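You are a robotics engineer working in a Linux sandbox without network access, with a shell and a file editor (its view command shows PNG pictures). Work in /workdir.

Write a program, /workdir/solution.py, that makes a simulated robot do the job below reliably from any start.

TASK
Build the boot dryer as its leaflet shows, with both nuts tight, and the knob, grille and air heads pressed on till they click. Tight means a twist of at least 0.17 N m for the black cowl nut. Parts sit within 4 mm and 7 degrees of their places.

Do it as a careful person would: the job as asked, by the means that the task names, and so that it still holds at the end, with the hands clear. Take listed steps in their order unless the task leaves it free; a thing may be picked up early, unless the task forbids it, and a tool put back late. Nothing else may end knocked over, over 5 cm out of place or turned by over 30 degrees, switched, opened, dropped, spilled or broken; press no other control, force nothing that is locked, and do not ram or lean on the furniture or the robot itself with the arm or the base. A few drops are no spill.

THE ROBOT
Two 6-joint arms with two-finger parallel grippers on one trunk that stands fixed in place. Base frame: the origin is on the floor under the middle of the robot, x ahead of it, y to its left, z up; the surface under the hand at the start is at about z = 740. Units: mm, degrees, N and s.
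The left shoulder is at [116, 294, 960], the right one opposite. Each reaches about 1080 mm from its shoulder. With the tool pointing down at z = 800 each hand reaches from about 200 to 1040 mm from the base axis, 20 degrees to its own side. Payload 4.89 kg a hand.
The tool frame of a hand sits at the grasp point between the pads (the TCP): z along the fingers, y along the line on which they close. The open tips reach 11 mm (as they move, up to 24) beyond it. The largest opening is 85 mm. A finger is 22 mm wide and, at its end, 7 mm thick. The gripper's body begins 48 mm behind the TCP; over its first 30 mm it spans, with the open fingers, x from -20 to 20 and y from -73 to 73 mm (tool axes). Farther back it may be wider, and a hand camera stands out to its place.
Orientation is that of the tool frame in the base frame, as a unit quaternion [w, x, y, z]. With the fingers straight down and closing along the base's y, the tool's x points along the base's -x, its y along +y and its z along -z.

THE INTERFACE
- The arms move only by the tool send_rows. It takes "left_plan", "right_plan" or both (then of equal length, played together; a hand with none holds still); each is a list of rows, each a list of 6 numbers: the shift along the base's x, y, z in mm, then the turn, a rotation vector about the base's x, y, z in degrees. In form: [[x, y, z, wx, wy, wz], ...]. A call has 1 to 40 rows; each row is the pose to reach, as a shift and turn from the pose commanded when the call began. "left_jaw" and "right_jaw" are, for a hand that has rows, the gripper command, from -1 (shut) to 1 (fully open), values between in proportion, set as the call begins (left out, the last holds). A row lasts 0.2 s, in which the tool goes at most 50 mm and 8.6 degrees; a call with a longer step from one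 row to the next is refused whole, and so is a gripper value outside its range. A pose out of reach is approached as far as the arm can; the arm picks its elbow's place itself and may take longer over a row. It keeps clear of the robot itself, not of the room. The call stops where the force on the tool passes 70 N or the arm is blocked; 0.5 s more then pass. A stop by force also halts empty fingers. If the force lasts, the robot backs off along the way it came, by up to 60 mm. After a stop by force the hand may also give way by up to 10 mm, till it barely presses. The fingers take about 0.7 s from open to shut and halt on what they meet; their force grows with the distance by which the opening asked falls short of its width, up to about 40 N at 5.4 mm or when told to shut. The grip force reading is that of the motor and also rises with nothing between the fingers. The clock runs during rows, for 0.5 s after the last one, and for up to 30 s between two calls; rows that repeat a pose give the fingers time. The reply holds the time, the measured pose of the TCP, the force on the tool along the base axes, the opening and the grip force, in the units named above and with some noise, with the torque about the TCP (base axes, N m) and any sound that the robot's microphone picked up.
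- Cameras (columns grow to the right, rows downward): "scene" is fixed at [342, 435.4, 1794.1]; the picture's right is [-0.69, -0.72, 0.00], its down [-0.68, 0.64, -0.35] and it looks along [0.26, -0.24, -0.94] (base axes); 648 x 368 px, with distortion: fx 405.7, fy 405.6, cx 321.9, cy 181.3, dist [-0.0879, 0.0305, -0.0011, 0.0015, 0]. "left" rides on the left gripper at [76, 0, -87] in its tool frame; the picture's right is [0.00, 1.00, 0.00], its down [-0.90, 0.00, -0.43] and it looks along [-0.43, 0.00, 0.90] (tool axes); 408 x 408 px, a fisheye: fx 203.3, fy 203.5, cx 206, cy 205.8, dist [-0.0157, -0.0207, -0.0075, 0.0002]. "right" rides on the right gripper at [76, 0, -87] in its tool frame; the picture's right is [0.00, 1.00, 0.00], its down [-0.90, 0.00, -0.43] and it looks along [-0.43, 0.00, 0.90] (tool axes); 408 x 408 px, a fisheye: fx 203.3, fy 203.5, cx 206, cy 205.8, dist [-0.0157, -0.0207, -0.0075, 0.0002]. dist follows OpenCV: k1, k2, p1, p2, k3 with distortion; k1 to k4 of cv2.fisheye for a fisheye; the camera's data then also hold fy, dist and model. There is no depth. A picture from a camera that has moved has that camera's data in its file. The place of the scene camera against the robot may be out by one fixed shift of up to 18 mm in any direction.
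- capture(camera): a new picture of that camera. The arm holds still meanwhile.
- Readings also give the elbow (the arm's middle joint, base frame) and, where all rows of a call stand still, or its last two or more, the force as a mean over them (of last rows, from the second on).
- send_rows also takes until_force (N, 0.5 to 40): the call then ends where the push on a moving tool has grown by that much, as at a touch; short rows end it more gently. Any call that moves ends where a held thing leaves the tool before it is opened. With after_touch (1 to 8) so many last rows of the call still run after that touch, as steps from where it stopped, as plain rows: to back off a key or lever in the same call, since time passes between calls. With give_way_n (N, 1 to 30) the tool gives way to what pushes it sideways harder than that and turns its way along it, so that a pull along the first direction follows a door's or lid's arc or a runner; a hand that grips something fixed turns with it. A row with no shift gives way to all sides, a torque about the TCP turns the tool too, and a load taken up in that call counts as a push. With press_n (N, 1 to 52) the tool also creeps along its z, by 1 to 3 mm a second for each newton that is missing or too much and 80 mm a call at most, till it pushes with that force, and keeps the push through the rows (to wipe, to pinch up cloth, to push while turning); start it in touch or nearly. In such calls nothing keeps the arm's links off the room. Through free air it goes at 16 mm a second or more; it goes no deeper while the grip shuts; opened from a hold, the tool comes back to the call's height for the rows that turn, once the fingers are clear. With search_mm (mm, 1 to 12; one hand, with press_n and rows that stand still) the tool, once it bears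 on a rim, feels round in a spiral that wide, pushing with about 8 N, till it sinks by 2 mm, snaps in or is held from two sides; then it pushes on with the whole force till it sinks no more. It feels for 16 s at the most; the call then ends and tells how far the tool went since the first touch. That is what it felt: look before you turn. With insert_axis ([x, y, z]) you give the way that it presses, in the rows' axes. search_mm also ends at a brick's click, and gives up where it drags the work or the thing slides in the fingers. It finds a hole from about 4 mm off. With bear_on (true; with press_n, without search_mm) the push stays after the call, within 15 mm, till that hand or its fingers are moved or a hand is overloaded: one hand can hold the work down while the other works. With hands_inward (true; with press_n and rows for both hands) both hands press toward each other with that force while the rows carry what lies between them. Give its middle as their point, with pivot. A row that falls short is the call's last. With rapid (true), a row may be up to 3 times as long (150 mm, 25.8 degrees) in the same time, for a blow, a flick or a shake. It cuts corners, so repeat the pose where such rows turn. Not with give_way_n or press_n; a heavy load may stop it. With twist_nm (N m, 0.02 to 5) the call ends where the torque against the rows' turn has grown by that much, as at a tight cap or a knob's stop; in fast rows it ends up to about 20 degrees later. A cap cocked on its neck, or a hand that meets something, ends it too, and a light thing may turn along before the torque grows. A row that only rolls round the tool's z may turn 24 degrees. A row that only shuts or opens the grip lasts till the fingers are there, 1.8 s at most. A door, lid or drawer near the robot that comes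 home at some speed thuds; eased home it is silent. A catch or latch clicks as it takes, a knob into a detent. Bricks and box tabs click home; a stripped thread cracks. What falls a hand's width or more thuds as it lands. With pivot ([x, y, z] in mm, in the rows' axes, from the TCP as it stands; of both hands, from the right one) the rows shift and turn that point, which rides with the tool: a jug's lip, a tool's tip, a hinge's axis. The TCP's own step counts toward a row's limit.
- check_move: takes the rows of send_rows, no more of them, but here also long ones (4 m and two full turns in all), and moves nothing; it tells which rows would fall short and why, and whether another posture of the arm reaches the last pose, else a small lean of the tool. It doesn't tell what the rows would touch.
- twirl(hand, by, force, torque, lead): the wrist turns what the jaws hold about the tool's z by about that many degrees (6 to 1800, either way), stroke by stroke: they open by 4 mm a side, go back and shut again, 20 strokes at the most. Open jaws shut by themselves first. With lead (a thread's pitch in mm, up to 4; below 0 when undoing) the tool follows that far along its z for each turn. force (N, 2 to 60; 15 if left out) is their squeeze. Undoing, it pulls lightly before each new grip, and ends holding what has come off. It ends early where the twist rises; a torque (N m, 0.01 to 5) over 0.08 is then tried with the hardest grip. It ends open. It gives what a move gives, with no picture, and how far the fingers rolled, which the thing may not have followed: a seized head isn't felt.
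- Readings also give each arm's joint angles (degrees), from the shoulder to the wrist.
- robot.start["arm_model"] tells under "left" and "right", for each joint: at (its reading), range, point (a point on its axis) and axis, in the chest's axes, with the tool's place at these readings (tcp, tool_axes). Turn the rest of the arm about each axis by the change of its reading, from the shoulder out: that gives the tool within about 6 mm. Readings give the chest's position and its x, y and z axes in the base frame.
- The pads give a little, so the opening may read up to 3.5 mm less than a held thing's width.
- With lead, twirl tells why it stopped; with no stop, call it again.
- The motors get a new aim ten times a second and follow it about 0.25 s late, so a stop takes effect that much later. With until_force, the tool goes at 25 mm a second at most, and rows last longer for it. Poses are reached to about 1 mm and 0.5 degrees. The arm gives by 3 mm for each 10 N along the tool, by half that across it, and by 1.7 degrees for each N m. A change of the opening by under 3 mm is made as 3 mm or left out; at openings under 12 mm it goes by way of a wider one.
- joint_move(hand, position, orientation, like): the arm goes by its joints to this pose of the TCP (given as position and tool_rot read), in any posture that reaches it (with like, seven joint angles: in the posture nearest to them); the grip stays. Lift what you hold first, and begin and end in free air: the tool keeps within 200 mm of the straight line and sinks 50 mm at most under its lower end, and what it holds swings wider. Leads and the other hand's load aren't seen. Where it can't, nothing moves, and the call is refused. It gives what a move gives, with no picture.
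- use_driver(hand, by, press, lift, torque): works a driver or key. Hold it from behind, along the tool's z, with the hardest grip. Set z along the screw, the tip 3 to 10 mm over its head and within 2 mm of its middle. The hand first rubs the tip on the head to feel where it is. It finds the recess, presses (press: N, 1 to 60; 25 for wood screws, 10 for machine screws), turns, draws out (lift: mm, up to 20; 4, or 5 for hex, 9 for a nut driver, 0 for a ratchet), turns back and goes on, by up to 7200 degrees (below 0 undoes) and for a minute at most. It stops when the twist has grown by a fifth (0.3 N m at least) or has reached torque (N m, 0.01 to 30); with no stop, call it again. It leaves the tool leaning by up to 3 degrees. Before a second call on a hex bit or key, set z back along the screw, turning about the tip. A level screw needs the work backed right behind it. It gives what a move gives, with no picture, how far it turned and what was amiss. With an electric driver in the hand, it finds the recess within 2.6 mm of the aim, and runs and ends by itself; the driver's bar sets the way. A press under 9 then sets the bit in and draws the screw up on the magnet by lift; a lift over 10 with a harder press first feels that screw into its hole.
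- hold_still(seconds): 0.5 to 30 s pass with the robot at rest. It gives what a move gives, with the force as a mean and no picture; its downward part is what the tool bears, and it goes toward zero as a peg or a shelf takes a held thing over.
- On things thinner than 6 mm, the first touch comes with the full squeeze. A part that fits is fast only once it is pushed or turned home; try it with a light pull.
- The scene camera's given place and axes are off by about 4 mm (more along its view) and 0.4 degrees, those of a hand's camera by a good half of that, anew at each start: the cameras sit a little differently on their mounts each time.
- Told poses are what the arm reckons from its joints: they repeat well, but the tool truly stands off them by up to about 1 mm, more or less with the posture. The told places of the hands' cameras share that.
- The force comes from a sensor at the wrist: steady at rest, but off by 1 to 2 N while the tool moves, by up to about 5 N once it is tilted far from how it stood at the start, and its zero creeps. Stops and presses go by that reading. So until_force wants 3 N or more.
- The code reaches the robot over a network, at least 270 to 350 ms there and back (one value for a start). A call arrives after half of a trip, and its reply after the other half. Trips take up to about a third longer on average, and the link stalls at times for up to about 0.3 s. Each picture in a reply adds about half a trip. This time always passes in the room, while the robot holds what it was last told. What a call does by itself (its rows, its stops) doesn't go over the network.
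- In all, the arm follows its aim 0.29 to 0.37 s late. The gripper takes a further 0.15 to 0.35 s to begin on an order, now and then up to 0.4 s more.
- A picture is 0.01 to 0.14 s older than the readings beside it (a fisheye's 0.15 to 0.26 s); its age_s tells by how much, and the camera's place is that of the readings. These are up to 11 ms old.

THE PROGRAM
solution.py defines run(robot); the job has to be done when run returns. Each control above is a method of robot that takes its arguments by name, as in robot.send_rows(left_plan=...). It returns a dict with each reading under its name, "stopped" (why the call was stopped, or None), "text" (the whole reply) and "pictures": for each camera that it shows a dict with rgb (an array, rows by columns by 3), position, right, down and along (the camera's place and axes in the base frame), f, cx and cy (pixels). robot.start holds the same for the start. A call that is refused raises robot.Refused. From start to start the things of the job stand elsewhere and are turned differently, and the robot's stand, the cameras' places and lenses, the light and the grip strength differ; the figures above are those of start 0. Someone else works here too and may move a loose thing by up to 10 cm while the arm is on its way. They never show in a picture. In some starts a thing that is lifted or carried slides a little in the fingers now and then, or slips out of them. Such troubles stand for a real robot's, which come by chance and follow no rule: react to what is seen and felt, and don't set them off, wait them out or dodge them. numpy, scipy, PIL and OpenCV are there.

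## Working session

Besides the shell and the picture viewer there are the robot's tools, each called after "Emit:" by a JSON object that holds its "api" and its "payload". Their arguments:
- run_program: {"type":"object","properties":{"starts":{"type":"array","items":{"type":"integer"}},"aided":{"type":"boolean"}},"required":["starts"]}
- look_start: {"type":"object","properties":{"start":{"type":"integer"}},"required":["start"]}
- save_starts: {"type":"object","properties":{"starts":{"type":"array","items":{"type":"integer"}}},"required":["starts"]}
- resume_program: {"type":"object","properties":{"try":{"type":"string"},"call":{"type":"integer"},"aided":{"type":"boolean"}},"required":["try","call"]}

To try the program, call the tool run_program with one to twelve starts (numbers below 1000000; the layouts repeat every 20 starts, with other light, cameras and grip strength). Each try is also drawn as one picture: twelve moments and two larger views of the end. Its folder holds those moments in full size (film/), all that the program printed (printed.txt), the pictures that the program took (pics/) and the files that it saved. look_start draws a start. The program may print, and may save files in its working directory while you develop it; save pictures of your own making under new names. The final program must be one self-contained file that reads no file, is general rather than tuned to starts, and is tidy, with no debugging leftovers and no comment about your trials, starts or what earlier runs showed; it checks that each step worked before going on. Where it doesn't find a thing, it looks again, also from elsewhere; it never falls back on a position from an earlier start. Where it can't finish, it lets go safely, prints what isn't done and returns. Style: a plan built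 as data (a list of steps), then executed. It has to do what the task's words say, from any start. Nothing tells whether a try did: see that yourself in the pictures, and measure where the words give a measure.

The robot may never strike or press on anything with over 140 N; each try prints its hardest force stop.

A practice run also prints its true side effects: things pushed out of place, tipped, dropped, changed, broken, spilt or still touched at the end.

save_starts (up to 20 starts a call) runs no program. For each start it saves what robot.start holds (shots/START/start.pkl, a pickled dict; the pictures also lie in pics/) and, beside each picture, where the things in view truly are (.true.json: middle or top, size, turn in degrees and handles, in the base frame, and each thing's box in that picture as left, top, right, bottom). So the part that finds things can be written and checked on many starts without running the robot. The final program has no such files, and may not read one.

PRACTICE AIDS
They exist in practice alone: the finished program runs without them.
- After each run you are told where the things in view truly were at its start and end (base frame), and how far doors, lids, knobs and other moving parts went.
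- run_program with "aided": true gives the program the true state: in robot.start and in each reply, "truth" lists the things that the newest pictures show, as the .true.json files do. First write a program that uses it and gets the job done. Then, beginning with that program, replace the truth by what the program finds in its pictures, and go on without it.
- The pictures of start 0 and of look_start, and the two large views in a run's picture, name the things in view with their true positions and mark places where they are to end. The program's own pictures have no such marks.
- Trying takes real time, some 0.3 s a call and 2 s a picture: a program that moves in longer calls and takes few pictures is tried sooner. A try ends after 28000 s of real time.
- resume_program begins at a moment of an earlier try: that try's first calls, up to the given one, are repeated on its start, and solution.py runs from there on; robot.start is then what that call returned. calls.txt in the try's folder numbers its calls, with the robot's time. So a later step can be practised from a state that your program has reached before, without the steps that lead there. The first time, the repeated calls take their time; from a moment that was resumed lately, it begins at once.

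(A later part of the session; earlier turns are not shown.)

Emit:
{"api": "run_program", "payload": {"starts": [167,169,170,171,172,173,174,175,176,177,178,179], "aided": true}}

```text
start 167: the program ran to its end; ended at 1024 s after 389 calls; force stops 0; side effects: none; picture: runs/026_start167/film.png
truly, at the start (base frame, mm): fan wheel middle [573.0, -56.0, 747.0], turned -159.0 degrees; fan cowl middle [381.0, 187.0, 757.0], turned -97.0 degrees; dust filter middle [300.0, 139.0, 748.0], turned -110.0 degrees; cedar cartridge middle [418.0, 423.0, 761.0], turned 134.0 degrees; long air tube middle [647.0, 503.0, 810.0], turned -172.0 degrees; cedar cartridge middle [480.0, -211.0, 761.0], turned -132.0 degrees; long air tube middle [312.0, -208.0, 810.0], turned 103.0 degrees; cedar cartridge middle [568.0, 518.0, 761.0], turned 42.0 degrees; short air tube middle [546.0, 347.0, 785.0], turned -112.0 degrees; cedar cartridge middle [303.0, -110.0, 761.0], turned 156.0 degrees; short air tube middle [396.0, -67.0, 785.0], turned 113.0 degrees; fan grille middle [310.0, -13.0, 749.0], turned 43.0 degrees; heat knob middle [404.0, 334.0, 749.0], turned 41.0 degrees; black cowl nut middle [460.0, 339.0, 747.0], turned -104.0 degrees; black cowl nut middle [407.0, -143.0, 747.0], turned 96.0 degrees; air head middle [571.0, 464.0, 762.0], turned -90.0 degrees
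truly, at the end (base frame, mm): fan cowl middle [483.0, 185.0, 812.0], turned -91.0 degrees; dust filter middle [483.0, 185.0, 826.0], turned -108.0 degrees; long air tube middle [568.0, 262.0, 871.0], turned -173.0 degrees; long air tube middle [568.0, 187.0, 871.0], turned 103.0 degrees; short air tube middle [568.0, 114.0, 846.0], turned -113.0 degrees; short air tube middle [568.0, 39.0, 846.0], turned 113.0 degrees; fan grille middle [483.0, 185.0, 830.0], turned 43.0 degrees; heat knob middle [483.0, 38.0, 806.0], turned 44.0 degrees; black cowl nut middle [483.0, 251.0, 808.0], turned -120.0 degrees; black cowl nut middle [483.0, 119.0, 808.0], turned 74.0 degrees; air head middle [568.0, 262.0, 949.0], turned -90.0 degrees; air head middle [568.0, 39.0, 899.0], turned 108.0 degrees; air head middle [568.0, 113.0, 899.0], turned 7.0 degrees; air head middle [568.0, 187.0, 949.0], turned -27.0 degrees; boot dryer base middle [523.0, 150.0, 780.0], turned -90.0 degrees; dryer leaflet middle [791.0, 168.0, 873.0], turned -84.0 degrees
1023 The boot dryer is built.

start 169: the program ran to its end; ended at 1004 s after 390 calls; force stops 0; side effects: none; picture: runs/026_start169/film.png
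truly, at the start (base frame, mm): fan wheel middle [411.0, 383.0, 747.0], turned 130.0 degrees; fan cowl middle [361.0, 160.0, 757.0], turned 96.0 degrees; dust filter middle [389.0, 622.0, 748.0], turned 88.0 degrees; cedar cartridge middle [609.0, 490.0, 761.0], turned -7.0 degrees; long air tube middle [492.0, 452.0, 810.0], turned -96.0 degrees; cedar cartridge middle [654.0, 60.0, 761.0], turned -106.0 degrees; long air tube middle [510.0, -86.0, 810.0], turned 165.0 degrees; cedar cartridge middle [382.0, 533.0, 761.0], turned -148.0 degrees; short air tube middle [637.0, 443.0, 785.0], turned 57.0 degrees; cedar cartridge middle [656.0, -81.0, 761.0], turned -173.0 degrees; short air tube middle [725.0, -18.0, 785.0], turned 72.0 degrees; fan grille middle [425.0, 33.0, 749.0], turned -86.0 degrees; heat knob middle [687.0, 505.0, 749.0], turned -23.0 degrees; black cowl nut middle [599.0, 633.0, 747.0], turned 129.0 degrees; black cowl nut middle [364.0, -67.0, 747.0], turned 55.0 degrees; air head middle [402.0, 456.0, 762.0], turned -81.0 degrees
truly, at the end (base frame, mm): fan cowl middle [534.0, 285.0, 812.0], turned 90.0 degrees; dust filter middle [533.0, 285.0, 826.0], turned 87.0 degrees; long air tube middle [618.0, 361.0, 871.0], turned -95.0 degrees; long air tube middle [618.0, 287.0, 871.0], turned 165.0 degrees; short air tube middle [619.0, 213.0, 846.0], turned 53.0 degrees; short air tube middle [618.0, 139.0, 846.0], turned 72.0 degrees; fan grille middle [534.0, 285.0, 830.0], turned -84.0 degrees; heat knob middle [533.0, 138.0, 806.0], turned -17.0 degrees; black cowl nut middle [533.0, 351.0, 808.0], turned 101.0 degrees; black cowl nut middle [533.0, 219.0, 808.0], turned 26.0 degrees; air head middle [618.0, 287.0, 949.0], turned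 -82.0 degrees; air head middle [619.0, 213.0, 899.0], turned -170.0 degrees; air head middle [618.0, 361.0, 949.0], turned 96.0 degrees; air head middle [618.0, 139.0, 899.0], turned 35.0 degrees; heel riser middle [451.0, -706.0, 746.0], turned -90.0 degrees; heel block middle [451.0, -795.0, 757.0], turned -90.0 degrees
1004 The boot dryer is built.

start 170: the program ran to its end; ended at 1040 s after 403 calls; force stops 0; side effects: none; picture: runs/026_start170/film.png
truly, at the start (base frame, mm): fan wheel middle [613.0, -166.0, 747.0], turned -3.0 degrees; fan cowl middle [269.0, 274.0, 757.0], turned 107.0 degrees; dust filter middle [360.0, 96.0, 748.0], turned 2.0 degrees; cedar cartridge middle [410.0, 237.0, 761.0], turned -26.0 degrees; long air tube middle [506.0, 389.0, 810.0], turned -86.0 degrees; cedar cartridge middle [313.0, 53.0, 761.0], turned -78.0 degrees; long air tube middle [335.0, -140.0, 810.0], turned 136.0 degrees; cedar cartridge middle [395.0, 145.0, 761.0], turned -2.0 degrees; short air tube middle [639.0, 504.0, 785.0], turned -65.0 degrees; cedar cartridge middle [303.0, -14.0, 761.0], turned -151.0 degrees; short air tube middle [514.0, -89.0, 785.0], turned 6.0 degrees; fan grille middle [369.0, -29.0, 749.0], turned -89.0 degrees; heat knob middle [494.0, 513.0, 749.0], turned -47.0 degrees; black cowl nut middle [303.0, 504.0, 747.0], turned 167.0 degrees; black cowl nut middle [352.0, 206.0, 747.0], turned 145.0 degrees; air head middle [378.0, 393.0, 762.0], turned 163.0 degrees
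truly, at the end (base frame, mm): fan cowl middle [483.0, 185.0, 812.0], turned 90.0 degrees; dust filter middle [482.0, 185.0, 826.0], turned 2.0 degrees; long air tube middle [568.0, 261.0, 871.0], turned -86.0 degrees; long air tube middle [567.0, 187.0, 871.0], turned 135.0 degrees; short air tube middle [567.0, 113.0, 846.0], turned -65.0 degrees; short air tube middle [567.0, 39.0, 846.0], turned 7.0 degrees; fan grille middle [483.0, 185.0, 830.0], turned -81.0 degrees; heat knob middle [482.0, 38.0, 806.0], turned -60.0 degrees; black cowl nut middle [483.0, 251.0, 808.0], turned 140.0 degrees; black cowl nut middle [483.0, 119.0, 808.0], turned 112.0 degrees; air head middle [567.0, 39.0, 899.0], turned 163.0 degrees; air head middle [567.0, 113.0, 899.0], turned 73.0 degrees; air head middle [567.0, 261.0, 949.0], turned -90.0 degrees; air head middle [567.0, 187.0, 949.0], turned 126.0 degrees; heel riser middle [401.0, -434.0, 746.0], turned -90.0 degrees; brass thumb nut middle [319.0, -434.0, 747.0], turned 90.0 degrees
1040 The boot dryer is built.

start 171: the program ran to its end; ended at 1013 s after 387 calls; force stops 0; side effects: none; picture: runs/026_start171/film.png
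truly, at the start (base frame, mm): fan wheel middle [371.0, -146.0, 747.0], turned 115.0 degrees; fan cowl middle [430.0, 190.0, 757.0], turned -83.0 degrees; dust filter middle [415.0, 52.0, 748.0], turned 51.0 degrees; cedar cartridge middle [347.0, 392.0, 761.0], turned -70.0 degrees; long air tube middle [519.0, 462.0, 810.0], turned 147.0 degrees; cedar cartridge middle [348.0, 69.0, 761.0], turned -164.0 degrees; long air tube middle [488.0, -85.0, 810.0], turned 145.0 degrees; cedar cartridge middle [450.0, 405.0, 761.0], turned -61.0 degrees; short air tube middle [633.0, 453.0, 785.0], turned -137.0 degrees; cedar cartridge middle [707.0, 206.0, 761.0], turned -130.0 degrees; short air tube middle [451.0, -18.0, 785.0], turned 78.0 degrees; fan grille middle [659.0, -21.0, 749.0], turned -3.0 degrees; heat knob middle [395.0, 349.0, 749.0], turned -16.0 degrees; black cowl nut middle [662.0, 395.0, 747.0], turned -38.0 degrees; black cowl nut middle [526.0, -142.0, 747.0], turned -138.0 degrees; air head middle [696.0, 524.0, 762.0], turned -165.0 degrees
truly, at the end (base frame, mm): fan cowl middle [533.0, 235.0, 812.0], turned -90.0 degrees; dust filter middle [534.0, 235.0, 826.0], turned 42.0 degrees; long air tube middle [618.0, 237.0, 871.0], turned 147.0 degrees; long air tube middle [618.0, 311.0, 871.0], turned 146.0 degrees; short air tube middle [618.0, 90.0, 846.0], turned -137.0 degrees; short air tube middle [617.0, 163.0, 846.0], turned 86.0 degrees; fan grille middle [533.0, 235.0, 830.0], turned -3.0 degrees; heat knob middle [533.0, 88.0, 806.0], turned -15.0 degrees; black cowl nut middle [533.0, 169.0, 808.0], turned -65.0 degrees; black cowl nut middle [533.0, 301.0, 808.0], turned -160.0 degrees; air head middle [618.0, 311.0, 949.0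], turned -157.0 degrees; air head middle [617.0, 163.0, 899.0], turned 65.0 degrees; air head middle [618.0, 89.0, 899.0], turned 78.0 degrees; air head middle [618.0, 237.0, 949.0], turned 152.0 degrees; heel riser middle [451.0, -756.0, 746.0], turned -90.0 degrees; brass thumb nut middle [369.0, -384.0, 747.0], turned 90.0 degrees
1013 The boot dryer is built.

start 172: the program ran to its end; ended at 1116 s after 441 calls; force stops 0; side effects: none; picture: runs/026_start172/film.png
truly, at the start (base frame, mm): fan wheel middle [400.0, -67.0, 747.0], turned -148.0 degrees; fan cowl middle [360.0, 148.0, 757.0], turned -143.0 degrees; dust filter middle [360.0, 294.0, 748.0], turned -7.0 degrees; cedar cartridge middle [488.0, 517.0, 761.0], turned -19.0 degrees; long air tube middle [592.0, 368.0, 810.0], turned 137.0 degrees; cedar cartridge middle [697.0, 126.0, 761.0], turned 0.0 degrees; long air tube middle [539.0, -70.0, 810.0], turned -169.0 degrees; cedar cartridge middle [440.0, 336.0, 761.0], turned 14.0 degrees; short air tube middle [370.0, 362.0, 785.0], turned 52.0 degrees; cedar cartridge middle [619.0, -167.0, 761.0], turned -153.0 degrees; short air tube middle [614.0, -99.0, 785.0], turned -73.0 degrees; fan grille middle [374.0, -159.0, 749.0], turned 114.0 degrees; heat knob middle [649.0, 453.0, 749.0], turned 39.0 degrees; black cowl nut middle [642.0, 379.0, 747.0], turned -85.0 degrees; black cowl nut middle [478.0, -133.0, 747.0], turned 73.0 degrees; air head middle [527.0, 368.0, 762.0], turned 35.0 degrees
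truly, at the end (base frame, mm): fan cowl middle [534.0, 185.0, 812.0], turned -90.0 degrees; dust filter middle [533.0, 185.0, 826.0], turned -7.0 degrees; long air tube middle [619.0, 187.0, 871.0], turned 142.0 degrees; long air tube middle [619.0, 261.0, 871.0], turned -180.0 degrees; short air tube middle [618.0, 39.0, 846.0], turned 51.0 degrees; short air tube middle [618.0, 114.0, 846.0], turned -72.0 degrees; fan grille middle [534.0, 185.0, 830.0], turned 117.0 degrees; heat knob middle [533.0, 38.0, 806.0], turned 28.0 degrees; black cowl nut middle [533.0, 251.0, 808.0], turned -113.0 degrees; black cowl nut middle [533.0, 119.0, 808.0], turned 47.0 degrees; air head middle [618.0, 113.0, 899.0], turned 35.0 degrees; air head middle [619.0, 261.0, 949.0], turned -55.0 degrees; air head middle [618.0, 39.0, 899.0], turned -51.0 degrees; air head middle [619.0, 187.0, 949.0], turned -14.0 degrees; boot dryer base middle [573.0, 150.0, 780.0], turned -90.0 degrees; dryer leaflet middle [840.0, 157.0, 873.0], turned -95.0 degrees
873 Trying again: the long air tube slipped out of the fingers.
1116 The boot dryer is built.

start 173: the program ran to its end; ended at 1146 s after 474 calls; force stops 0; side effects: none; picture: runs/026_start173/film.png
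truly, at the start (base frame, mm): fan wheel middle [512.0, -58.0, 747.0], turned -140.0 degrees; fan cowl middle [368.0, 135.0, 757.0], turned -89.0 degrees; dust filter middle [369.0, 286.0, 748.0], turned 20.0 degrees; cedar cartridge middle [324.0, 382.0, 761.0], turned 34.0 degrees; long air tube middle [439.0, 437.0, 810.0], turned 57.0 degrees; cedar cartridge middle [293.0, 81.0, 761.0], turned -35.0 degrees; long air tube middle [605.0, -114.0, 810.0], turned 55.0 degrees; cedar cartridge middle [292.0, 488.0, 761.0], turned 112.0 degrees; short air tube middle [696.0, 452.0, 785.0], turned -173.0 degrees; cedar cartridge middle [296.0, 36.0, 761.0], turned 164.0 degrees; short air tube middle [446.0, -19.0, 785.0], turned -90.0 degrees; fan grille middle [421.0, -149.0, 749.0], turned 12.0 degrees; heat knob middle [420.0, 546.0, 749.0], turned 52.0 degrees; black cowl nut middle [540.0, 597.0, 747.0], turned -159.0 degrees; black cowl nut middle [502.0, 21.0, 747.0], turned -143.0 degrees; air head middle [314.0, 538.0, 762.0], turned -3.0 degrees
truly, at the end (base frame, mm): fan cowl middle [484.0, 235.0, 812.0], turned -90.0 degrees; dust filter middle [483.0, 235.0, 826.0], turned 19.0 degrees; long air tube middle [568.0, 238.0, 871.0], turned 59.0 degrees; long air tube middle [568.0, 311.0, 871.0], turned 55.0 degrees; short air tube middle [568.0, 90.0, 846.0], turned -173.0 degrees; short air tube middle [568.0, 164.0, 846.0], turned -90.0 degrees; fan grille middle [484.0, 235.0, 830.0], turned 12.0 degrees; heat knob middle [483.0, 88.0, 806.0], turned 53.0 degrees; black cowl nut middle [483.0, 301.0, 808.0], turned -174.0 degrees; black cowl nut middle [483.0, 169.0, 808.0], turned -163.0 degrees; air head middle [568.0, 90.0, 899.0], turned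 -4.0 degrees; air head middle [568.0, 237.0, 949.0], turned 24.0 degrees; air head middle [568.0, 164.0, 899.0], turned -156.0 degrees; air head middle [568.0, 311.0, 949.0], turned 11.0 degrees; heel riser middle [401.0, -756.0, 746.0], turned -90.0 degrees; boot dryer base middle [523.0, 200.0, 780.0], turned -90.0 degrees
695 Trying again: the cedar cartridge slipped out of the fingers.
792 Trying again: there is no free way.
821 Trying again: there is no free way.
1146 The boot dryer is built.

start 174: the program ran to its end; ended at 1019 s after 387 calls; force stops 0; side effects: none; picture: runs/026_start174/film.png
truly, at the start (base frame, mm): fan wheel middle [784.0, -37.0, 747.0], turned 34.0 degrees; fan cowl middle [401.0, 216.0, 757.0], turned -113.0 degrees; dust filter middle [437.0, 392.0, 748.0], turned -102.0 degrees; cedar cartridge middle [360.0, 480.0, 761.0], turned 156.0 degrees; long air tube middle [428.0, 530.0, 810.0], turned 180.0 degrees; cedar cartridge middle [701.0, -49.0, 761.0], turned -56.0 degrees; long air tube middle [517.0, -62.0, 810.0], turned 177.0 degrees; cedar cartridge middle [679.0, 482.0, 761.0], turned -98.0 degrees; short air tube middle [443.0, 454.0, 785.0], turned -162.0 degrees; cedar cartridge middle [623.0, -128.0, 761.0], turned 100.0 degrees; short air tube middle [445.0, -156.0, 785.0], turned -48.0 degrees; fan grille middle [403.0, 83.0, 749.0], turned -167.0 degrees; heat knob middle [501.0, 483.0, 749.0], turned -92.0 degrees; black cowl nut middle [568.0, 566.0, 747.0], turned 169.0 degrees; black cowl nut middle [445.0, -15.0, 747.0], turned -109.0 degrees; air head middle [349.0, 376.0, 762.0], turned -31.0 degrees
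truly, at the end (base frame, mm): fan cowl middle [531.0, 237.0, 812.0], turned -90.0 degrees; dust filter middle [531.0, 237.0, 826.0], turned -100.0 degrees; long air tube middle [616.0, 313.0, 871.0], turned 179.0 degrees; long air tube middle [616.0, 239.0, 871.0], turned 176.0 degrees; short air tube middle [616.0, 91.0, 846.0], turned -162.0 degrees; short air tube middle [617.0, 165.0, 846.0], turned -48.0 degrees; fan grille middle [531.0, 237.0, 830.0], turned -166.0 degrees; heat knob middle [531.0, 90.0, 806.0], turned -92.0 degrees; black cowl nut middle [532.0, 303.0, 808.0], turned 148.0 degrees; black cowl nut middle [532.0, 171.0, 808.0], turned -133.0 degrees; air head middle [617.0, 165.0, 899.0], turned -32.0 degrees; air head middle [616.0, 91.0, 899.0], turned 132.0 degrees; air head middle [616.0, 313.0, 949.0], turned -94.0 degrees; air head middle [616.0, 239.0, 949.0], turned 143.0 degrees; heel riser middle [451.0, -756.0, 746.0], turned -90.0 degrees; brass thumb nut middle [369.0, -384.0, 747.0], turned 90.0 degrees
1019 The boot dryer is built.

start 175: the program ran to its end; ended at 1029 s after 392 calls; force stops 0; side effects: none; picture: runs/026_start175/film.png
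truly, at the start (base frame, mm): fan wheel middle [563.0, -73.0, 747.0], turned 137.0 degrees; fan cowl middle [471.0, 290.0, 757.0], turned -56.0 degrees; dust filter middle [531.0, 508.0, 748.0], turned 176.0 degrees; cedar cartridge middle [435.0, 476.0, 761.0], turned -76.0 degrees; long air tube middle [625.0, 569.0, 810.0], turned 107.0 degrees; cedar cartridge middle [696.0, -95.0, 761.0], turned 74.0 degrees; long air tube middle [587.0, 34.0, 810.0], turned 95.0 degrees; cedar cartridge middle [599.0, 485.0, 761.0], turned 111.0 degrees; short air tube middle [850.0, 457.0, 785.0], turned -153.0 degrees; cedar cartridge middle [543.0, 112.0, 761.0], turned -133.0 degrees; short air tube middle [537.0, 6.0, 785.0], turned 107.0 degrees; fan grille middle [461.0, 46.0, 749.0], turned 17.0 degrees; heat knob middle [525.0, 417.0, 749.0], turned 31.0 degrees; black cowl nut middle [542.0, 590.0, 747.0], turned -7.0 degrees; black cowl nut middle [807.0, -99.0, 747.0], turned -61.0 degrees; air head middle [712.0, 447.0, 762.0], turned 47.0 degrees
truly, at the end (base frame, mm): fan cowl middle [633.0, 285.0, 812.0], turned -89.0 degrees; dust filter middle [633.0, 285.0, 826.0], turned 174.0 degrees; long air tube middle [718.0, 362.0, 871.0], turned 107.0 degrees; long air tube middle [718.0, 287.0, 871.0], turned 95.0 degrees; short air tube middle [718.0, 214.0, 846.0], turned -153.0 degrees; short air tube middle [718.0, 140.0, 846.0], turned 107.0 degrees; fan grille middle [633.0, 285.0, 830.0], turned 14.0 degrees; heat knob middle [633.0, 138.0, 806.0], turned 31.0 degrees; black cowl nut middle [633.0, 351.0, 808.0], turned -41.0 degrees; black cowl nut middle [633.0, 219.0, 808.0], turned -105.0 degrees; air head middle [718.0, 362.0, 949.0], turned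 47.0 degrees; air head middle [718.0, 140.0, 899.0], turned -75.0 degrees; air head middle [718.0, 287.0, 949.0], turned -83.0 degrees; air head middle [718.0, 214.0, 899.0], turned 127.0 degrees; heel riser middle [551.0, -706.0, 746.0], turned -90.0 degrees; heel block middle [551.0, -795.0, 757.0], turned -90.0 degrees
1029 The boot dryer is built.

start 176: the program ran to its end; ended at 1096 s after 440 calls; force stops 0; side effects: none; picture: runs/026_start176/film.png
truly, at the start (base frame, mm): fan wheel middle [393.0, 11.0, 747.0], turned 165.0 degrees; fan cowl middle [369.0, 184.0, 757.0], turned 127.0 degrees; dust filter middle [432.0, 352.0, 748.0], turned -24.0 degrees; cedar cartridge middle [727.0, 574.0, 761.0], turned -173.0 degrees; long air tube middle [582.0, 394.0, 810.0], turned -157.0 degrees; cedar cartridge middle [513.0, -95.0, 761.0], turned -84.0 degrees; long air tube middle [647.0, -100.0, 810.0], turned 15.0 degrees; cedar cartridge middle [464.0, 440.0, 761.0], turned -11.0 degrees; short air tube middle [433.0, 498.0, 785.0], turned 15.0 degrees; cedar cartridge middle [452.0, -86.0, 761.0], turned -70.0 degrees; short air tube middle [573.0, -122.0, 785.0], turned -33.0 degrees; fan grille middle [497.0, -19.0, 749.0], turned 15.0 degrees; heat knob middle [358.0, 545.0, 749.0], turned -17.0 degrees; black cowl nut middle [511.0, 475.0, 747.0], turned -26.0 degrees; black cowl nut middle [399.0, -45.0, 747.0], turned -21.0 degrees; air head middle [485.0, 563.0, 762.0], turned 144.0 degrees
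truly, at the end (base frame, mm): fan cowl middle [532.0, 235.0, 812.0], turned 91.0 degrees; long air tube middle [617.0, 238.0, 871.0], turned -156.0 degrees; long air tube middle [617.0, 311.0, 871.0], turned 15.0 degrees; short air tube middle [618.0, 89.0, 846.0], turned 16.0 degrees; short air tube middle [618.0, 163.0, 846.0], turned -32.0 degrees; fan grille middle [532.0, 235.0, 830.0], turned 14.0 degrees; heat knob middle [533.0, 88.0, 806.0], turned -14.0 degrees; black cowl nut middle [532.0, 301.0, 808.0], turned -51.0 degrees; black cowl nut middle [533.0, 169.0, 808.0], turned -46.0 degrees; air head middle [617.0, 311.0, 949.0], turned 144.0 degrees; air head middle [618.0, 89.0, 899.0], turned 37.0 degrees; air head middle [617.0, 238.0, 949.0], turned -176.0 degrees; air head middle [618.0, 163.0, 899.0], turned 37.0 degrees; heel riser middle [451.0, -756.0, 746.0], turned -90.0 degrees; brass thumb nut middle [369.0, -384.0, 747.0], turned 90.0 degrees; heel riser middle [451.0, -384.0, 746.0], turned -90.0 degrees
150 Trying again: the fan cowl did not go on.
173 Trying again: the fan cowl did not go on.
1096 The boot dryer is built.

start 177: the program ran to its end; ended at 1005 s after 385 calls; force stops 0; side effects: none; picture: runs/026_start177/film.png
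truly, at the start (base frame, mm): fan wheel middle [583.0, -62.0, 747.0], turned -89.0 degrees; fan cowl middle [531.0, 227.0, 757.0], turned -88.0 degrees; dust filter middle [733.0, 364.0, 748.0], turned 91.0 degrees; cedar cartridge middle [444.0, 297.0, 761.0], turned 128.0 degrees; long air tube middle [457.0, 236.0, 810.0], turned -79.0 degrees; cedar cartridge middle [449.0, -21.0, 761.0], turned -120.0 degrees; long air tube middle [868.0, -109.0, 810.0], turned -124.0 degrees; cedar cartridge middle [709.0, 442.0, 761.0], turned 1.0 degrees; short air tube middle [509.0, 359.0, 785.0], turned 38.0 degrees; cedar cartridge middle [612.0, -118.0, 761.0], turned 144.0 degrees; short air tube middle [471.0, -198.0, 785.0], turned -33.0 degrees; fan grille middle [514.0, 13.0, 749.0], turned 92.0 degrees; heat knob middle [620.0, 371.0, 749.0], turned 21.0 degrees; black cowl nut middle [579.0, 476.0, 747.0], turned -116.0 degrees; black cowl nut middle [710.0, -40.0, 747.0], turned 114.0 degrees; air head middle [455.0, 464.0, 762.0], turned 17.0 degrees
truly, at the end (base frame, mm): fan cowl middle [633.0, 185.0, 812.0], turned -90.0 degrees; dust filter middle [632.0, 185.0, 826.0], turned 93.0 degrees; long air tube middle [717.0, 187.0, 871.0], turned -79.0 degrees; long air tube middle [717.0, 262.0, 871.0], turned -124.0 degrees; short air tube middle [718.0, 39.0, 846.0], turned 38.0 degrees; short air tube middle [717.0, 113.0, 846.0], turned -31.0 degrees; fan grille middle [633.0, 185.0, 830.0], turned 91.0 degrees; heat knob middle [633.0, 38.0, 806.0], turned 21.0 degrees; black cowl nut middle [633.0, 251.0, 808.0], turned -142.0 degrees; black cowl nut middle [633.0, 119.0, 808.0], turned 85.0 degrees; air head middle [717.0, 188.0, 949.0], turned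 15.0 degrees; air head middle [717.0, 113.0, 899.0], turned -91.0 degrees; air head middle [717.0, 262.0, 949.0], turned 174.0 degrees; air head middle [718.0, 39.0, 899.0], turned 89.0 degrees; brass thumb nut middle [469.0, -434.0, 747.0], turned 90.0 degrees; boot dryer base middle [673.0, 150.0, 780.0], turned -90.0 degrees
1005 The boot dryer is built.

start 178: the program ran to its end; ended at 1035 s after 416 calls; force stops 0; side effects: none; picture: runs/026_start178/film.png
truly, at the start (base frame, mm): fan wheel middle [442.0, 74.0, 747.0], turned 98.0 degrees; fan cowl middle [532.0, 138.0, 757.0], turned -83.0 degrees; dust filter middle [447.0, 259.0, 748.0], turned 114.0 degrees; cedar cartridge middle [526.0, 302.0, 761.0], turned -175.0 degrees; long air tube middle [532.0, 543.0, 810.0], turned 98.0 degrees; cedar cartridge middle [512.0, 251.0, 761.0], turned -42.0 degrees; long air tube middle [657.0, -82.0, 810.0], turned 153.0 degrees; cedar cartridge middle [785.0, 378.0, 761.0], turned -6.0 degrees; short air tube middle [787.0, 500.0, 785.0], turned -41.0 degrees; cedar cartridge middle [791.0, 16.0, 761.0], turned 95.0 degrees; short air tube middle [757.0, -46.0, 785.0], turned 51.0 degrees; fan grille middle [567.0, -68.0, 749.0], turned -9.0 degrees; heat knob middle [598.0, 536.0, 749.0], turned 13.0 degrees; black cowl nut middle [687.0, 583.0, 747.0], turned 62.0 degrees; black cowl nut middle [804.0, 158.0, 747.0], turned 105.0 degrees; air head middle [520.0, 447.0, 762.0], turned 79.0 degrees
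truly, at the end (base frame, mm): fan cowl middle [633.0, 285.0, 812.0], turned -89.0 degrees; dust filter middle [632.0, 285.0, 826.0], turned 116.0 degrees; long air tube middle [717.0, 287.0, 871.0], turned 99.0 degrees; long air tube middle [717.0, 361.0, 871.0], turned 152.0 degrees; short air tube middle [718.0, 140.0, 846.0], turned -41.0 degrees; short air tube middle [718.0, 214.0, 846.0], turned 51.0 degrees; fan grille middle [633.0, 285.0, 830.0], turned -5.0 degrees; heat knob middle [633.0, 138.0, 806.0], turned 14.0 degrees; black cowl nut middle [632.0, 351.0, 808.0], turned 33.0 degrees; black cowl nut middle [633.0, 219.0, 808.0], turned 75.0 degrees; air head middle [717.0, 288.0, 949.0], turned 80.0 degrees; air head middle [718.0, 140.0, 899.0], turned 32.0 degrees; air head middle [717.0, 361.0, 949.0], turned -167.0 degrees; air head middle [718.0, 214.0, 899.0], turned 132.0 degrees; heel riser middle [551.0, -706.0, 746.0], turned -90.0 degrees; heel block middle [551.0, -795.0, 757.0], turned -90.0 degrees
1035 The boot dryer is built.

start 179: the program ran to its end; ended at 1055 s after 403 calls; force stops 0; side effects: none; picture: runs/026_start179/film.png
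truly, at the start (base frame, mm): fan wheel middle [703.0, -34.0, 747.0], turned 129.0 degrees; fan cowl middle [470.0, -103.0, 757.0], turned -4.0 degrees; dust filter middle [536.0, 360.0, 748.0], turned 24.0 degrees; cedar cartridge middle [682.0, 389.0, 761.0], turned 79.0 degrees; long air tube middle [703.0, 463.0, 810.0], turned 19.0 degrees; cedar cartridge middle [604.0, -168.0, 761.0], turned -164.0 degrees; long air tube middle [788.0, 228.0, 810.0], turned -58.0 degrees; cedar cartridge middle [482.0, 284.0, 761.0], turned 36.0 degrees; short air tube middle [685.0, 542.0, 785.0], turned -175.0 degrees; cedar cartridge middle [753.0, -127.0, 761.0], turned 30.0 degrees; short air tube middle [545.0, 152.0, 785.0], turned -88.0 degrees; fan grille middle [508.0, 51.0, 749.0], turned 142.0 degrees; heat knob middle [470.0, 568.0, 749.0], turned 48.0 degrees; black cowl nut middle [510.0, 230.0, 747.0], turned 93.0 degrees; black cowl nut middle [805.0, -63.0, 747.0], turned 68.0 degrees; air head middle [763.0, 496.0, 762.0], turned -12.0 degrees
truly, at the end (base frame, mm): fan cowl middle [633.0, 235.0, 812.0], turned -90.0 degrees; dust filter middle [632.0, 235.0, 826.0], turned 26.0 degrees; long air tube middle [718.0, 237.0, 871.0], turned 21.0 degrees; long air tube middle [718.0, 312.0, 871.0], turned -58.0 degrees; short air tube middle [718.0, 163.0, 846.0], turned -175.0 degrees; short air tube middle [718.0, 89.0, 846.0], turned -88.0 degrees; fan grille middle [633.0, 235.0, 830.0], turned 141.0 degrees; heat knob middle [633.0, 89.0, 806.0], turned 47.0 degrees; black cowl nut middle [633.0, 170.0, 808.0], turned 69.0 degrees; black cowl nut middle [633.0, 302.0, 808.0], turned 45.0 degrees; air head middle [718.0, 312.0, 949.0], turned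 -13.0 degrees; air head middle [718.0, 237.0, 949.0], turned 6.0 degrees; air head middle [718.0, 89.0, 899.0], turned -67.0 degrees; air head middle [718.0, 164.0, 899.0], turned 71.0 degrees; brass thumb nut middle [469.0, -384.0, 747.0], turned 90.0 degrees; heel riser middle [551.0, -756.0, 746.0], turned -90.0 degrees
80 Trying again: the base has been moved.
93 Trying again: the base has been moved.
1055 The boot dryer is built.
```

```bash
cd /workdir && ls && cat mk.sh && wc -l src/* && cat dev/lg.sh
```

```text
data
dev
mk.sh
pics
runs
shots
solution.py
src
src_old
src_old2
src_old3
src_old4
start0
#!/bin/bash
# mk.sh [dev] : builds solution.py
cd /workdir; if [ -n "$1" ]; then cat src/*.py "$@" > solution.py; else cat src/*.py > solution.py; fi; python -c "import ast;ast.parse(open('solution.py').read())" && wc -l solution.py
   15 src/00_head.py
  171 src/10_geometry.py
  206 src/20_arm.py
  141 src/30_view.py
  149 src/40_fit.py
  209 src/50_things.py
  284 src/60_bench.py
  217 src/70_planner.py
  407 src/80_builder.py
   40 src/90_plan.py
 1839 total
#!/bin/bash
# lg.sh run from to : condensed log
awk -v a=${2:-0} -v b=${3:-99999} '$1>=a && $1<=b' /workdir/runs/$1/log.txt | grep -v "lower err\|check_move\|until_f\|locate v\|  search \[" | sed 's/  */ /g; s/Trying again: //' | cut -c1-${4:-170}
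```

```bash
cd /workdir && cat src/80_builder.py
```

```text
# ------------------------------------------------------------------ doing the job

PARKED = pose((380, -600, 1080))
HOVER = 50.0
TIGHT = 0.17
LOOKOUTS = [pose((520, y, 1060)) for y in (200, 350, 0)]
OVER_BASE = [(0, -60, 210, -90, 0), (10, 0, 200, 0, 0), (0, 60, 210, 90, 0)]
OVER_TABLE = [(-70, 220, 270, 0, 0), (80, 220, 270, 0, -20), (80, 0, 270, 0, -20), (80, -180, 270, 0, -20),
              (-70, -200, 270, 0, 0), (-70, 0, 270, 0, 0)]


class Builder:
    """Carries out steps with the left arm, while the right one keeps out of the way."""

    def __init__(self, robot):
        self.arm, self.other = Arm(robot, "left"), Arm(robot, "right")
        self.overviews = [View(robot.start["pictures"][a.side], a) for a in (self.arm, self.other)]
        self.bench, self.stations, self.lost = None, [], 0

    # -- looking

    def tour(self, poses):
        """Pictures from those of these poses, all high over the table, that the arm can reach."""
        arm = self.arm
        return [arm.look() for p in poses if arm.solve(p) is not None and arm.reaches(p) and arm.move(p, settle=2)]

    def survey(self, attempt):
        """Finds the base, the room and the parts; each further attempt looks from other places."""
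        self.other.move(PARKED)
        if attempt:
            self.overviews = self.tour(raised(p, 15 * attempt) for p in LOOKOUTS)
        base = find_base(self.overviews, (600, 150), 400)
        if base is None:
            raise Trouble("the base is not in sight")
        self.stations = [pose(base.origin + (x, y, z + 15 * attempt), yaw, tilt)
                         for x, y, z, yaw, tilt in OVER_TABLE + OVER_BASE]
        views = self.tour(self.stations)
        self.bench = bench = Bench(base)
        bench.measure_base(views, self.arm)
        bench.measure_room(views)
        for kind in KINDS:
            bench.find(kind, views)
        self.search()
        bench.measure_clutter(views)

    def look_from(self, poses, gap=85):
        """A picture from the first of these poses that has room and can be reached."""
        arm = self.arm
        arm.go(self.travel((p for p in poses if self.bench.room(arm, [p], gap, 12) > 0), gap), settle=2)
        return arm.look()

    def search(self):
        """Looks over the table from one place after another, till no part is missing."""
        bench = self.bench
        for station in sorted(self.stations, key=lambda p: math.dist(p[:2], self.arm.pose[:2])):
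            if not bench.lacking():
                break
            with suppress(Trouble):
                view = self.look_from(raised(station, z) for z in (0, 50, 100))
                bench.follow(view)
                for kind in dict.fromkeys(bench.lacking()):
                    for suspect in bench.suspects(kind, view)[:2]:
                        if bench.missing(kind):
                            self.examine(suspect, view)
        self.lost = len(bench.lacking())

    def examine(self, suspect, view):
        """Looks closely at what may be a missing part, from three sides."""
        bench, views = self.bench, [view]
        top = np.r_[suspect.middle[:2], suspect.hindmost(UP) + max(suspect.kind.height, 2 * suspect.kind.radius)]
        inward = unit((bench.base.origin - top) * (1, 1, 0))
        bench.parts.append(suspect)
        for side in (-110, 0, 110):
            with suppress(Trouble):
                views.append(self.look_from(pose(top + z * UP + back * inward, side + turn, tilt)
                                            for z, back in ((45, 0), (60, 60), (110, 0), (130, 90), (200, 0))
                                            for tilt in (-25, 0) for turn in (0, 30, -30)))
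        bench.parts.remove(suspect)
        if len(views) > 1:
            bench.identify(suspect, views[1:] if len(views) > 2 else views)

    def refresh(self, view):
        """Follows the loose parts in a view; tells whether the hand could stay where it is."""
        self.bench.follow(view)
        if len(self.bench.lacking()) <= self.lost:
            return True
        self.search()
        return False

    def measure_load(self, view):
        """Finds how far the part has slid down between the fingers."""
        arm, kind = self.arm, self.arm.load.kind
        lines, known = kind.lines_in_hand or kind.lines, arm.carried().frame
        best = 0.45
        for drop in range(0, min(kind.height, 25), 4):
            frame = Frame(known.origin - drop * UP, known.axes)
            frame = fit([view], lines, frame, (0.1, 0.1, 2, 0, 0, 3 * bool(kind.arms)), (4, 3, 2, 1.5))
            score = match([view], lines, frame)[0] - 0.06 * bool(drop)
            if score > best:
                best, arm.load.frame = score, view.tool.inverse() @ frame

    def locate(self, step, view):
        """The place of a step's part, as this very view shows it."""
        bench = self.bench
        held = self.arm.carried().solids() if self.arm.load else []
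        before = bench.seat(step)
        bench.follow_base(view, held + [s for p in bench.parts for s in p.solids()])
        seat = bench.seat(step)
        if math.dist(seat.origin, before.origin) > 12:
            raise Trouble("the base has been moved")
        for tube in bench.fitted_near(step, 20):
            if held and tube.kind in (SHORT_TUBE, LONG_TUBE):
                rise = step.height - tube.step.height
                frame = fit([view], tube.kind.lines, seat @ standing(0, 0, -rise), (0.2, 0.2, 0, 1, 1, 0),
                            blinds=held + bench.blinds(*bench.fitted_near(step, 20)))
                return frame @ standing(0, 0, rise)
        return seat

    # -- moving and handling

    def travel(self, goals, gap=None, above=0.0):
        """Goes over the first of the goals that there is a way to, at least so far above it; returns that goal."""
        arm, bench = self.arm, self.bench
        tops = [-p.hindmost(-UP) for p in bench.loose()] + [TABLE + kind.height for kind in bench.lacking()]
        lowest = 0 if arm.load else 50 + max(tops, default=TABLE)
        for goal in islice(goals, 6):
            for way in islice(routes(bench, arm, goal, max(gap or 0, arm.gap), max(lowest, goal[2] + above)), 2):
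                if arm.reaches(*way, goal):
                    if gap and way[0][2] > arm.pose[2] + 5:
                        arm.go(way.pop(0))
                    arm.go(*way, gap=gap, settle=2)
                    return goal
            bench.barred.append(goal)
        raise Trouble("there is no free way")

    def approach(self, part, poses, gap):
        """Brings the hand over a part, and returns the pose to go down to, or None if things are found changed.

        Over a part that lies, and so may roll, open fingers open wider where there is room.
        """
        arm, bench = self.arm, self.bench
        goal = self.travel(poses, gap, 110)
        for last in (False, True):
            before = Part(part.kind, part.frame)
            if not self.refresh(arm.look()) or part not in bench.parts:
                return None
            tool = part.frame @ before.frame.inverse() @ tool_frame(goal)
            goal = pose_of(tool.origin, tool.axes, goal[3])
            if math.dist(before.middle, part.middle) > 8 or bench.room(arm, [goal], gap, 0, (part,)) < 0:
                return None
            if not last:
                wider = [min(85, gap + more) for more in (PLAY, 2 * PLAY) if gap and part.lying]
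                gap = max([gap] + [g for g in wider if bench.room(arm, [goal], g, 2, (part,)) > 0])
                arm.go(at_height(goal, arm.pose[2] - 10), raised(goal, 60), gap=gap, settle=2)
        return goal

    def pick(self, part, lean):
        """Takes a part up, unless things are found changed on the way to it."""
        arm, bench, kind = self.arm, self.bench, part.kind
        gap = opening(part, next(grasps(bench, arm, part, lean)))
        grasp = self.approach(part, (p for p in grasps(bench, arm, part, lean) if opening(part, p) == gap), gap)
        if grasp is None:
            return
        bench.parts.remove(part)
        arm.lower(raised(grasp, 52), grasp, force=5, step=5)
        if arm.pose[2] < grasp[2] + 3:
            arm.grip(0)
        if abs(arm.gap - part.width(attitude(grasp)[:, 1])) > 3.5:
            bench.barred.append(grasp)
            raise Trouble(f"the fingers did not get hold of the {kind.name}")
        arm.load, arm.grasped = clamped(part, tool_frame(arm.pose), arm.gap), arm.gap
        bench.held = [arm.load]

    def nudge(self, part):
        """Drags a part a little way out of a tight place, with the tip of the shut fingers."""
        arm, bench = self.arm, self.bench
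        way = way_out(bench, part)
        touch = self.approach(part, touches(bench, arm, part, way), 0)
        if touch is None:
            return
        arm.lower(raised(touch, 52), raised(touch, 8), force=4, step=5)
        arm.lower(raised(touch, -4), force=4, step=1.5)
        if abs(arm.pose[2] - touch[2]) > 5:
            bench.barred.append(touch)
            raise Trouble(f"the finger tips did not get onto the {part.kind.name}")
        arm.move(arm.pose + np.r_[DRAG * way, 0, 0, 0], step=3, press_n=4, insert_axis=[0, 0, -1])
        arm.go(raised(arm.pose, 60))
        rolls = part.lying and abs(way @ part.axis) < 0.5
        part.frame, part.dragged = Frame(part.frame.origin + DRAG * way / (1 + rolls), part.frame.axes), way

    def hover(self, goals, above):
        """Carries the part to above the first goal that can be reached, and looks at it there."""
        arm = self.arm
        goal = self.travel(goals, above=above)
        if arm.pose[2] > goal[2] + above + 5:
            arm.go(raised(goal, above), settle=2)
        view = arm.look()
        self.measure_load(view)
        return view

    def release(self, part):
        """Opens the hand, and notes where the part now is."""
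        arm = self.arm
        arm.grip(arm.gap + PLAY)
        arm.load, self.bench.held = None, []
        self.bench.parts.append(part)

    def put_down(self, shunned=()):
        """Leaves the held part on a free place of the table, away from the shunned parts."""
        arm = self.arm
        self.hover(parkings(self.bench, arm, shunned), 30)
        part = arm.carried()
        place, slope = standing(*part.middle[:2]), min(part.kind.slopes, key=lambda s: abs(s - part.frame.tilt))
        goal = laying(arm.load, arm.pose, place, slope)
        arm.go(raised(goal, 12))
        arm.lower(raised(goal, -5), force=4, step=2)
        self.release(resting(arm.carried(), place, slope))
        arm.go(raised(arm.pose, 70))

    def take(self, step):
        """Takes up one of the step's parts; where none is handy, does something that makes one handier."""
        arm, bench = self.arm, self.bench
        parts = bench.loose(step.kind)
        if not parts:
            raise Trouble(f"no {step.kind.name} is in sight")
        slants = {p: slant(p, g) for p in parts for g in islice(grasps(bench, arm, p, step.lean), 1)}
        if slants:
            return self.pick(min(slants, key=slants.get), step.lean)
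        for part in chain(parts, (p for part in parts for p in in_the_way(bench, arm, part))):
            for lean in (HANDY, 90 + HANDY, 180):
                if exists(grasps(bench, arm, part, lean)):
                    self.pick(part, lean)
                    return self.put_down(() if part in parts else parts[:1]) if arm.load else None
        for part in parts:
            if exists(touches(bench, arm, part, way_out(bench, part))):
                return self.nudge(part)
        bench.parts.remove(parts[0])
        raise Trouble(f"the {step.kind.name} is out of reach")

    def fetch(self, step):
        """Gets the step's part into the hand, held so that it can be put on."""
        arm = self.arm
        for _ in range(12):
            if not arm.load:
                self.take(step)
            elif (arm.load.kind is step.kind and 180 - arm.load.frame.tilt < step.lean + 5
                  and exists(seatings(self.bench, arm, step))):
                return
            else:
                self.put_down()
        raise Trouble(f"the {step.kind.name} could not be taken")

    # -- assembling

    def insert(self, step):
        """Puts the held part on its place and lets go of it there."""
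        arm, bench = self.arm, self.bench
        seat = self.locate(step, self.hover(seatings(bench, arm, step), step.depth + HOVER))
        goal = seating(arm.load, arm.pose, seat)
        on = goal[2] + step.short + max(3, 0.4 * (step.depth - step.short))
        arm.heard = ""
        arm.go(raised(goal, step.depth + 12))
        arm.go(raised(goal, step.depth + 5), step=3)
        arm.lower(raised(goal, step.depth + 3), raised(goal, step.short - 4), force=6, step=2.5)
        if arm.pose[2] > on:
            arm.lower(at_height(arm.pose, goal[2] + step.short - 5), force=12, step=1.5)
        if arm.pose[2] > on:
            arm.move(arm.pose, press_n=8, search_mm=4, insert_axis=[0, 0, -1])
            arm.check_load()
        if arm.pose[2] > on:
            raise Trouble(f"the {step.kind.name} did not go on")
        if step.fasten == "click":
            arm.lower(raised(goal, -8), force=28, step=1.5)
        self.release(Part(step.kind, bench.seat(step), step, "snap" in arm.heard))

    def sighting(self, step, view):
        """How well a view bears out the step's part on its place, and how far above it the part stands."""
        bench, lines = self.bench, step.kind.lines
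        seat, blinds = self.locate(step, view), bench.blinds(*bench.fitted_near(step, 20))
        frames = [fit([view], lines, seat @ standing(0, 0, z), (0.1, 0.1, 3, 0, 0, 0), blinds=blinds)
                  for z in {0, step.short}]
        return max((match([view], lines, f, blinds)[0], seat.into(f.origin)[2]) for f in frames)

    def inspect(self, step):
        """Looks whether the part sits on its place, if need be from another side too."""
        arm, bench, kind = self.arm, self.bench, step.kind
        top = bench.seat(step).out([0, 0, kind.height + 65])
        for again in (False, True):
            if again or math.dist(arm.pose[:2], top[:2]) > 30:
                view = self.look_from((pose(top, arm.pose[3] + turn) for turn in (60, -60, 120, -120)), kind.opening)
            else:
                arm.go(at_height(arm.pose, top[2]), gap=kind.opening, settle=2)
                view = arm.look()
            score, height = self.sighting(step, view)
            if score > 0.33 and height < 4.5 + step.short * bool(step.fasten):
                self.refresh(view)
                return
        if not bench.fitted(step).clicked:
            bench.parts.remove(bench.fitted(step))
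            raise Trouble(f"the {kind.name} is not seen on its place")

    def grip_nut(self, step):
        """Shuts the fingers round the nut on its stud; tells whether they feel it there."""
        arm, bench = self.arm, self.bench
        goal = self.travel(grasps(bench, arm, bench.fitted(step), 0, bench.fitted_near(step, 70)), above=60)
        arm.go(raised(goal, 60), gap=NUT.opening, settle=2)
        goal[:2] = self.locate(step, arm.look()).origin[:2]
        arm.go(raised(goal, 30))
        arm.lower(raised(goal, 24), raised(goal, step.short), force=5, step=3)
        arm.grip(0)
        if abs(arm.gap - 2 * NUT.radius) < 3.5:
            return True
        arm.grip(NUT.opening)
        return False

    def tighten(self, step):
        """Spins the nut down its stud till it withstands more than the twist asked for."""
        arm, bench = self.arm, self.bench
        if not any(self.grip_nut(step) for _ in range(2)):
            bench.parts.remove(bench.fitted(step))
            raise Trouble("the cowl nut is not on its stud")
        for _ in range(6):
            arm.note(arm.ask("twirl", hand=arm.side, by=1800, lead=1.0, torque=0.25))
            if arm.stopped:
                arm.grip(0)
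                yaw, held = arm.pose[3], abs(arm.gap - 2 * NUT.radius) < 3.5
                arm.move(*(arm.pose - (0, 0, 0, turn, 0, 0) for turn in range(1, 16)), twist_nm=TIGHT + 0.03)
                tight = held and "torque grew" in str(arm.stopped) and yaw - arm.pose[3] < 10
                arm.grip(NUT.opening)
                if tight:
                    return
                if not held:
                    break
        raise Trouble("the cowl nut did not get tight")

    def press(self, step):
        """Presses on the top of a part with the shut fingers till it clicks, or is felt to be home."""
        arm = self.arm
        top = pose(self.bench.seat(step).out([0, 0, step.kind.height + tip_reach(0)]), arm.pose[3])
        arm.go(raised(top, 20), gap=0)
        arm.heard = ""
        for force in (36, 40):
            arm.lower(raised(top, step.short + 4), raised(top, -15), force=force, step=1.5)
            arm.go(raised(top, 12))
            if "snap" in arm.heard:
                return
        arm.lower(raised(top, -6), force=4, step=1)
        if abs(arm.pose[2] - top[2]) > 2:
            raise Trouble(f"the {step.kind.name} did not click")

    def install(self, step):
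        """Takes a step from wherever it stands to its checked end."""
        if not self.bench.fitted(step):
            self.fetch(step)
            self.insert(step)
        if step.fasten == "screw":
            self.tighten(step)
        else:
            self.inspect(step)
        if step.fasten == "click" and not self.bench.fitted(step).clicked:
            self.press(step)

    def recover(self, step, regrasp):
        """Gets the hand into free air after a trouble, and finds out how things stand."""
        arm, bench = self.arm, self.bench
        if arm.load and not arm.holds:
            seat = bench.seat(step)
            if arm.load.kind is step.kind and math.dist(arm.carried().frame.origin[:2], seat.origin[:2]) < 6:
                bench.parts.append(Part(step.kind, seat, step))
            arm.load, bench.held = None, []
        self.back_off()
        if arm.load and regrasp:
            self.put_down()
            bench.parts.pop()
        if not arm.load:
            self.search()

    def back_off(self):
        """Opens fingers that hold no load, and lifts the hand."""
        arm = self.arm
        if not arm.load and 5 < arm.gap < 70:
            arm.grip(arm.gap + PLAY)
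        arm.move(at_height(arm.pose, max(arm.pose[2], min(arm.pose[2] + 60, TABLE + 320))))

    def attempt(self, step, attempt):
        if attempt % 5 == 0:
            self.bench.barred.clear()
        if attempt:
            self.recover(step, attempt % 2 == 0)
        self.install(step)

    def finish(self):
        """Sets down whatever the hand still holds, and takes the hand clear of the work."""
        arm = self.arm
        with suppress(Trouble):
            if arm.holds:
                self.put_down()
        with suppress(Trouble):
            if arm.holds:
                arm.lower(at_height(arm.pose, TABLE), force=4, step=4)
        arm.load = None
        with suppress(Trouble):
            self.back_off()
            if self.bench and self.bench.walls:
                arm.go(self.travel([arm.home]))
```

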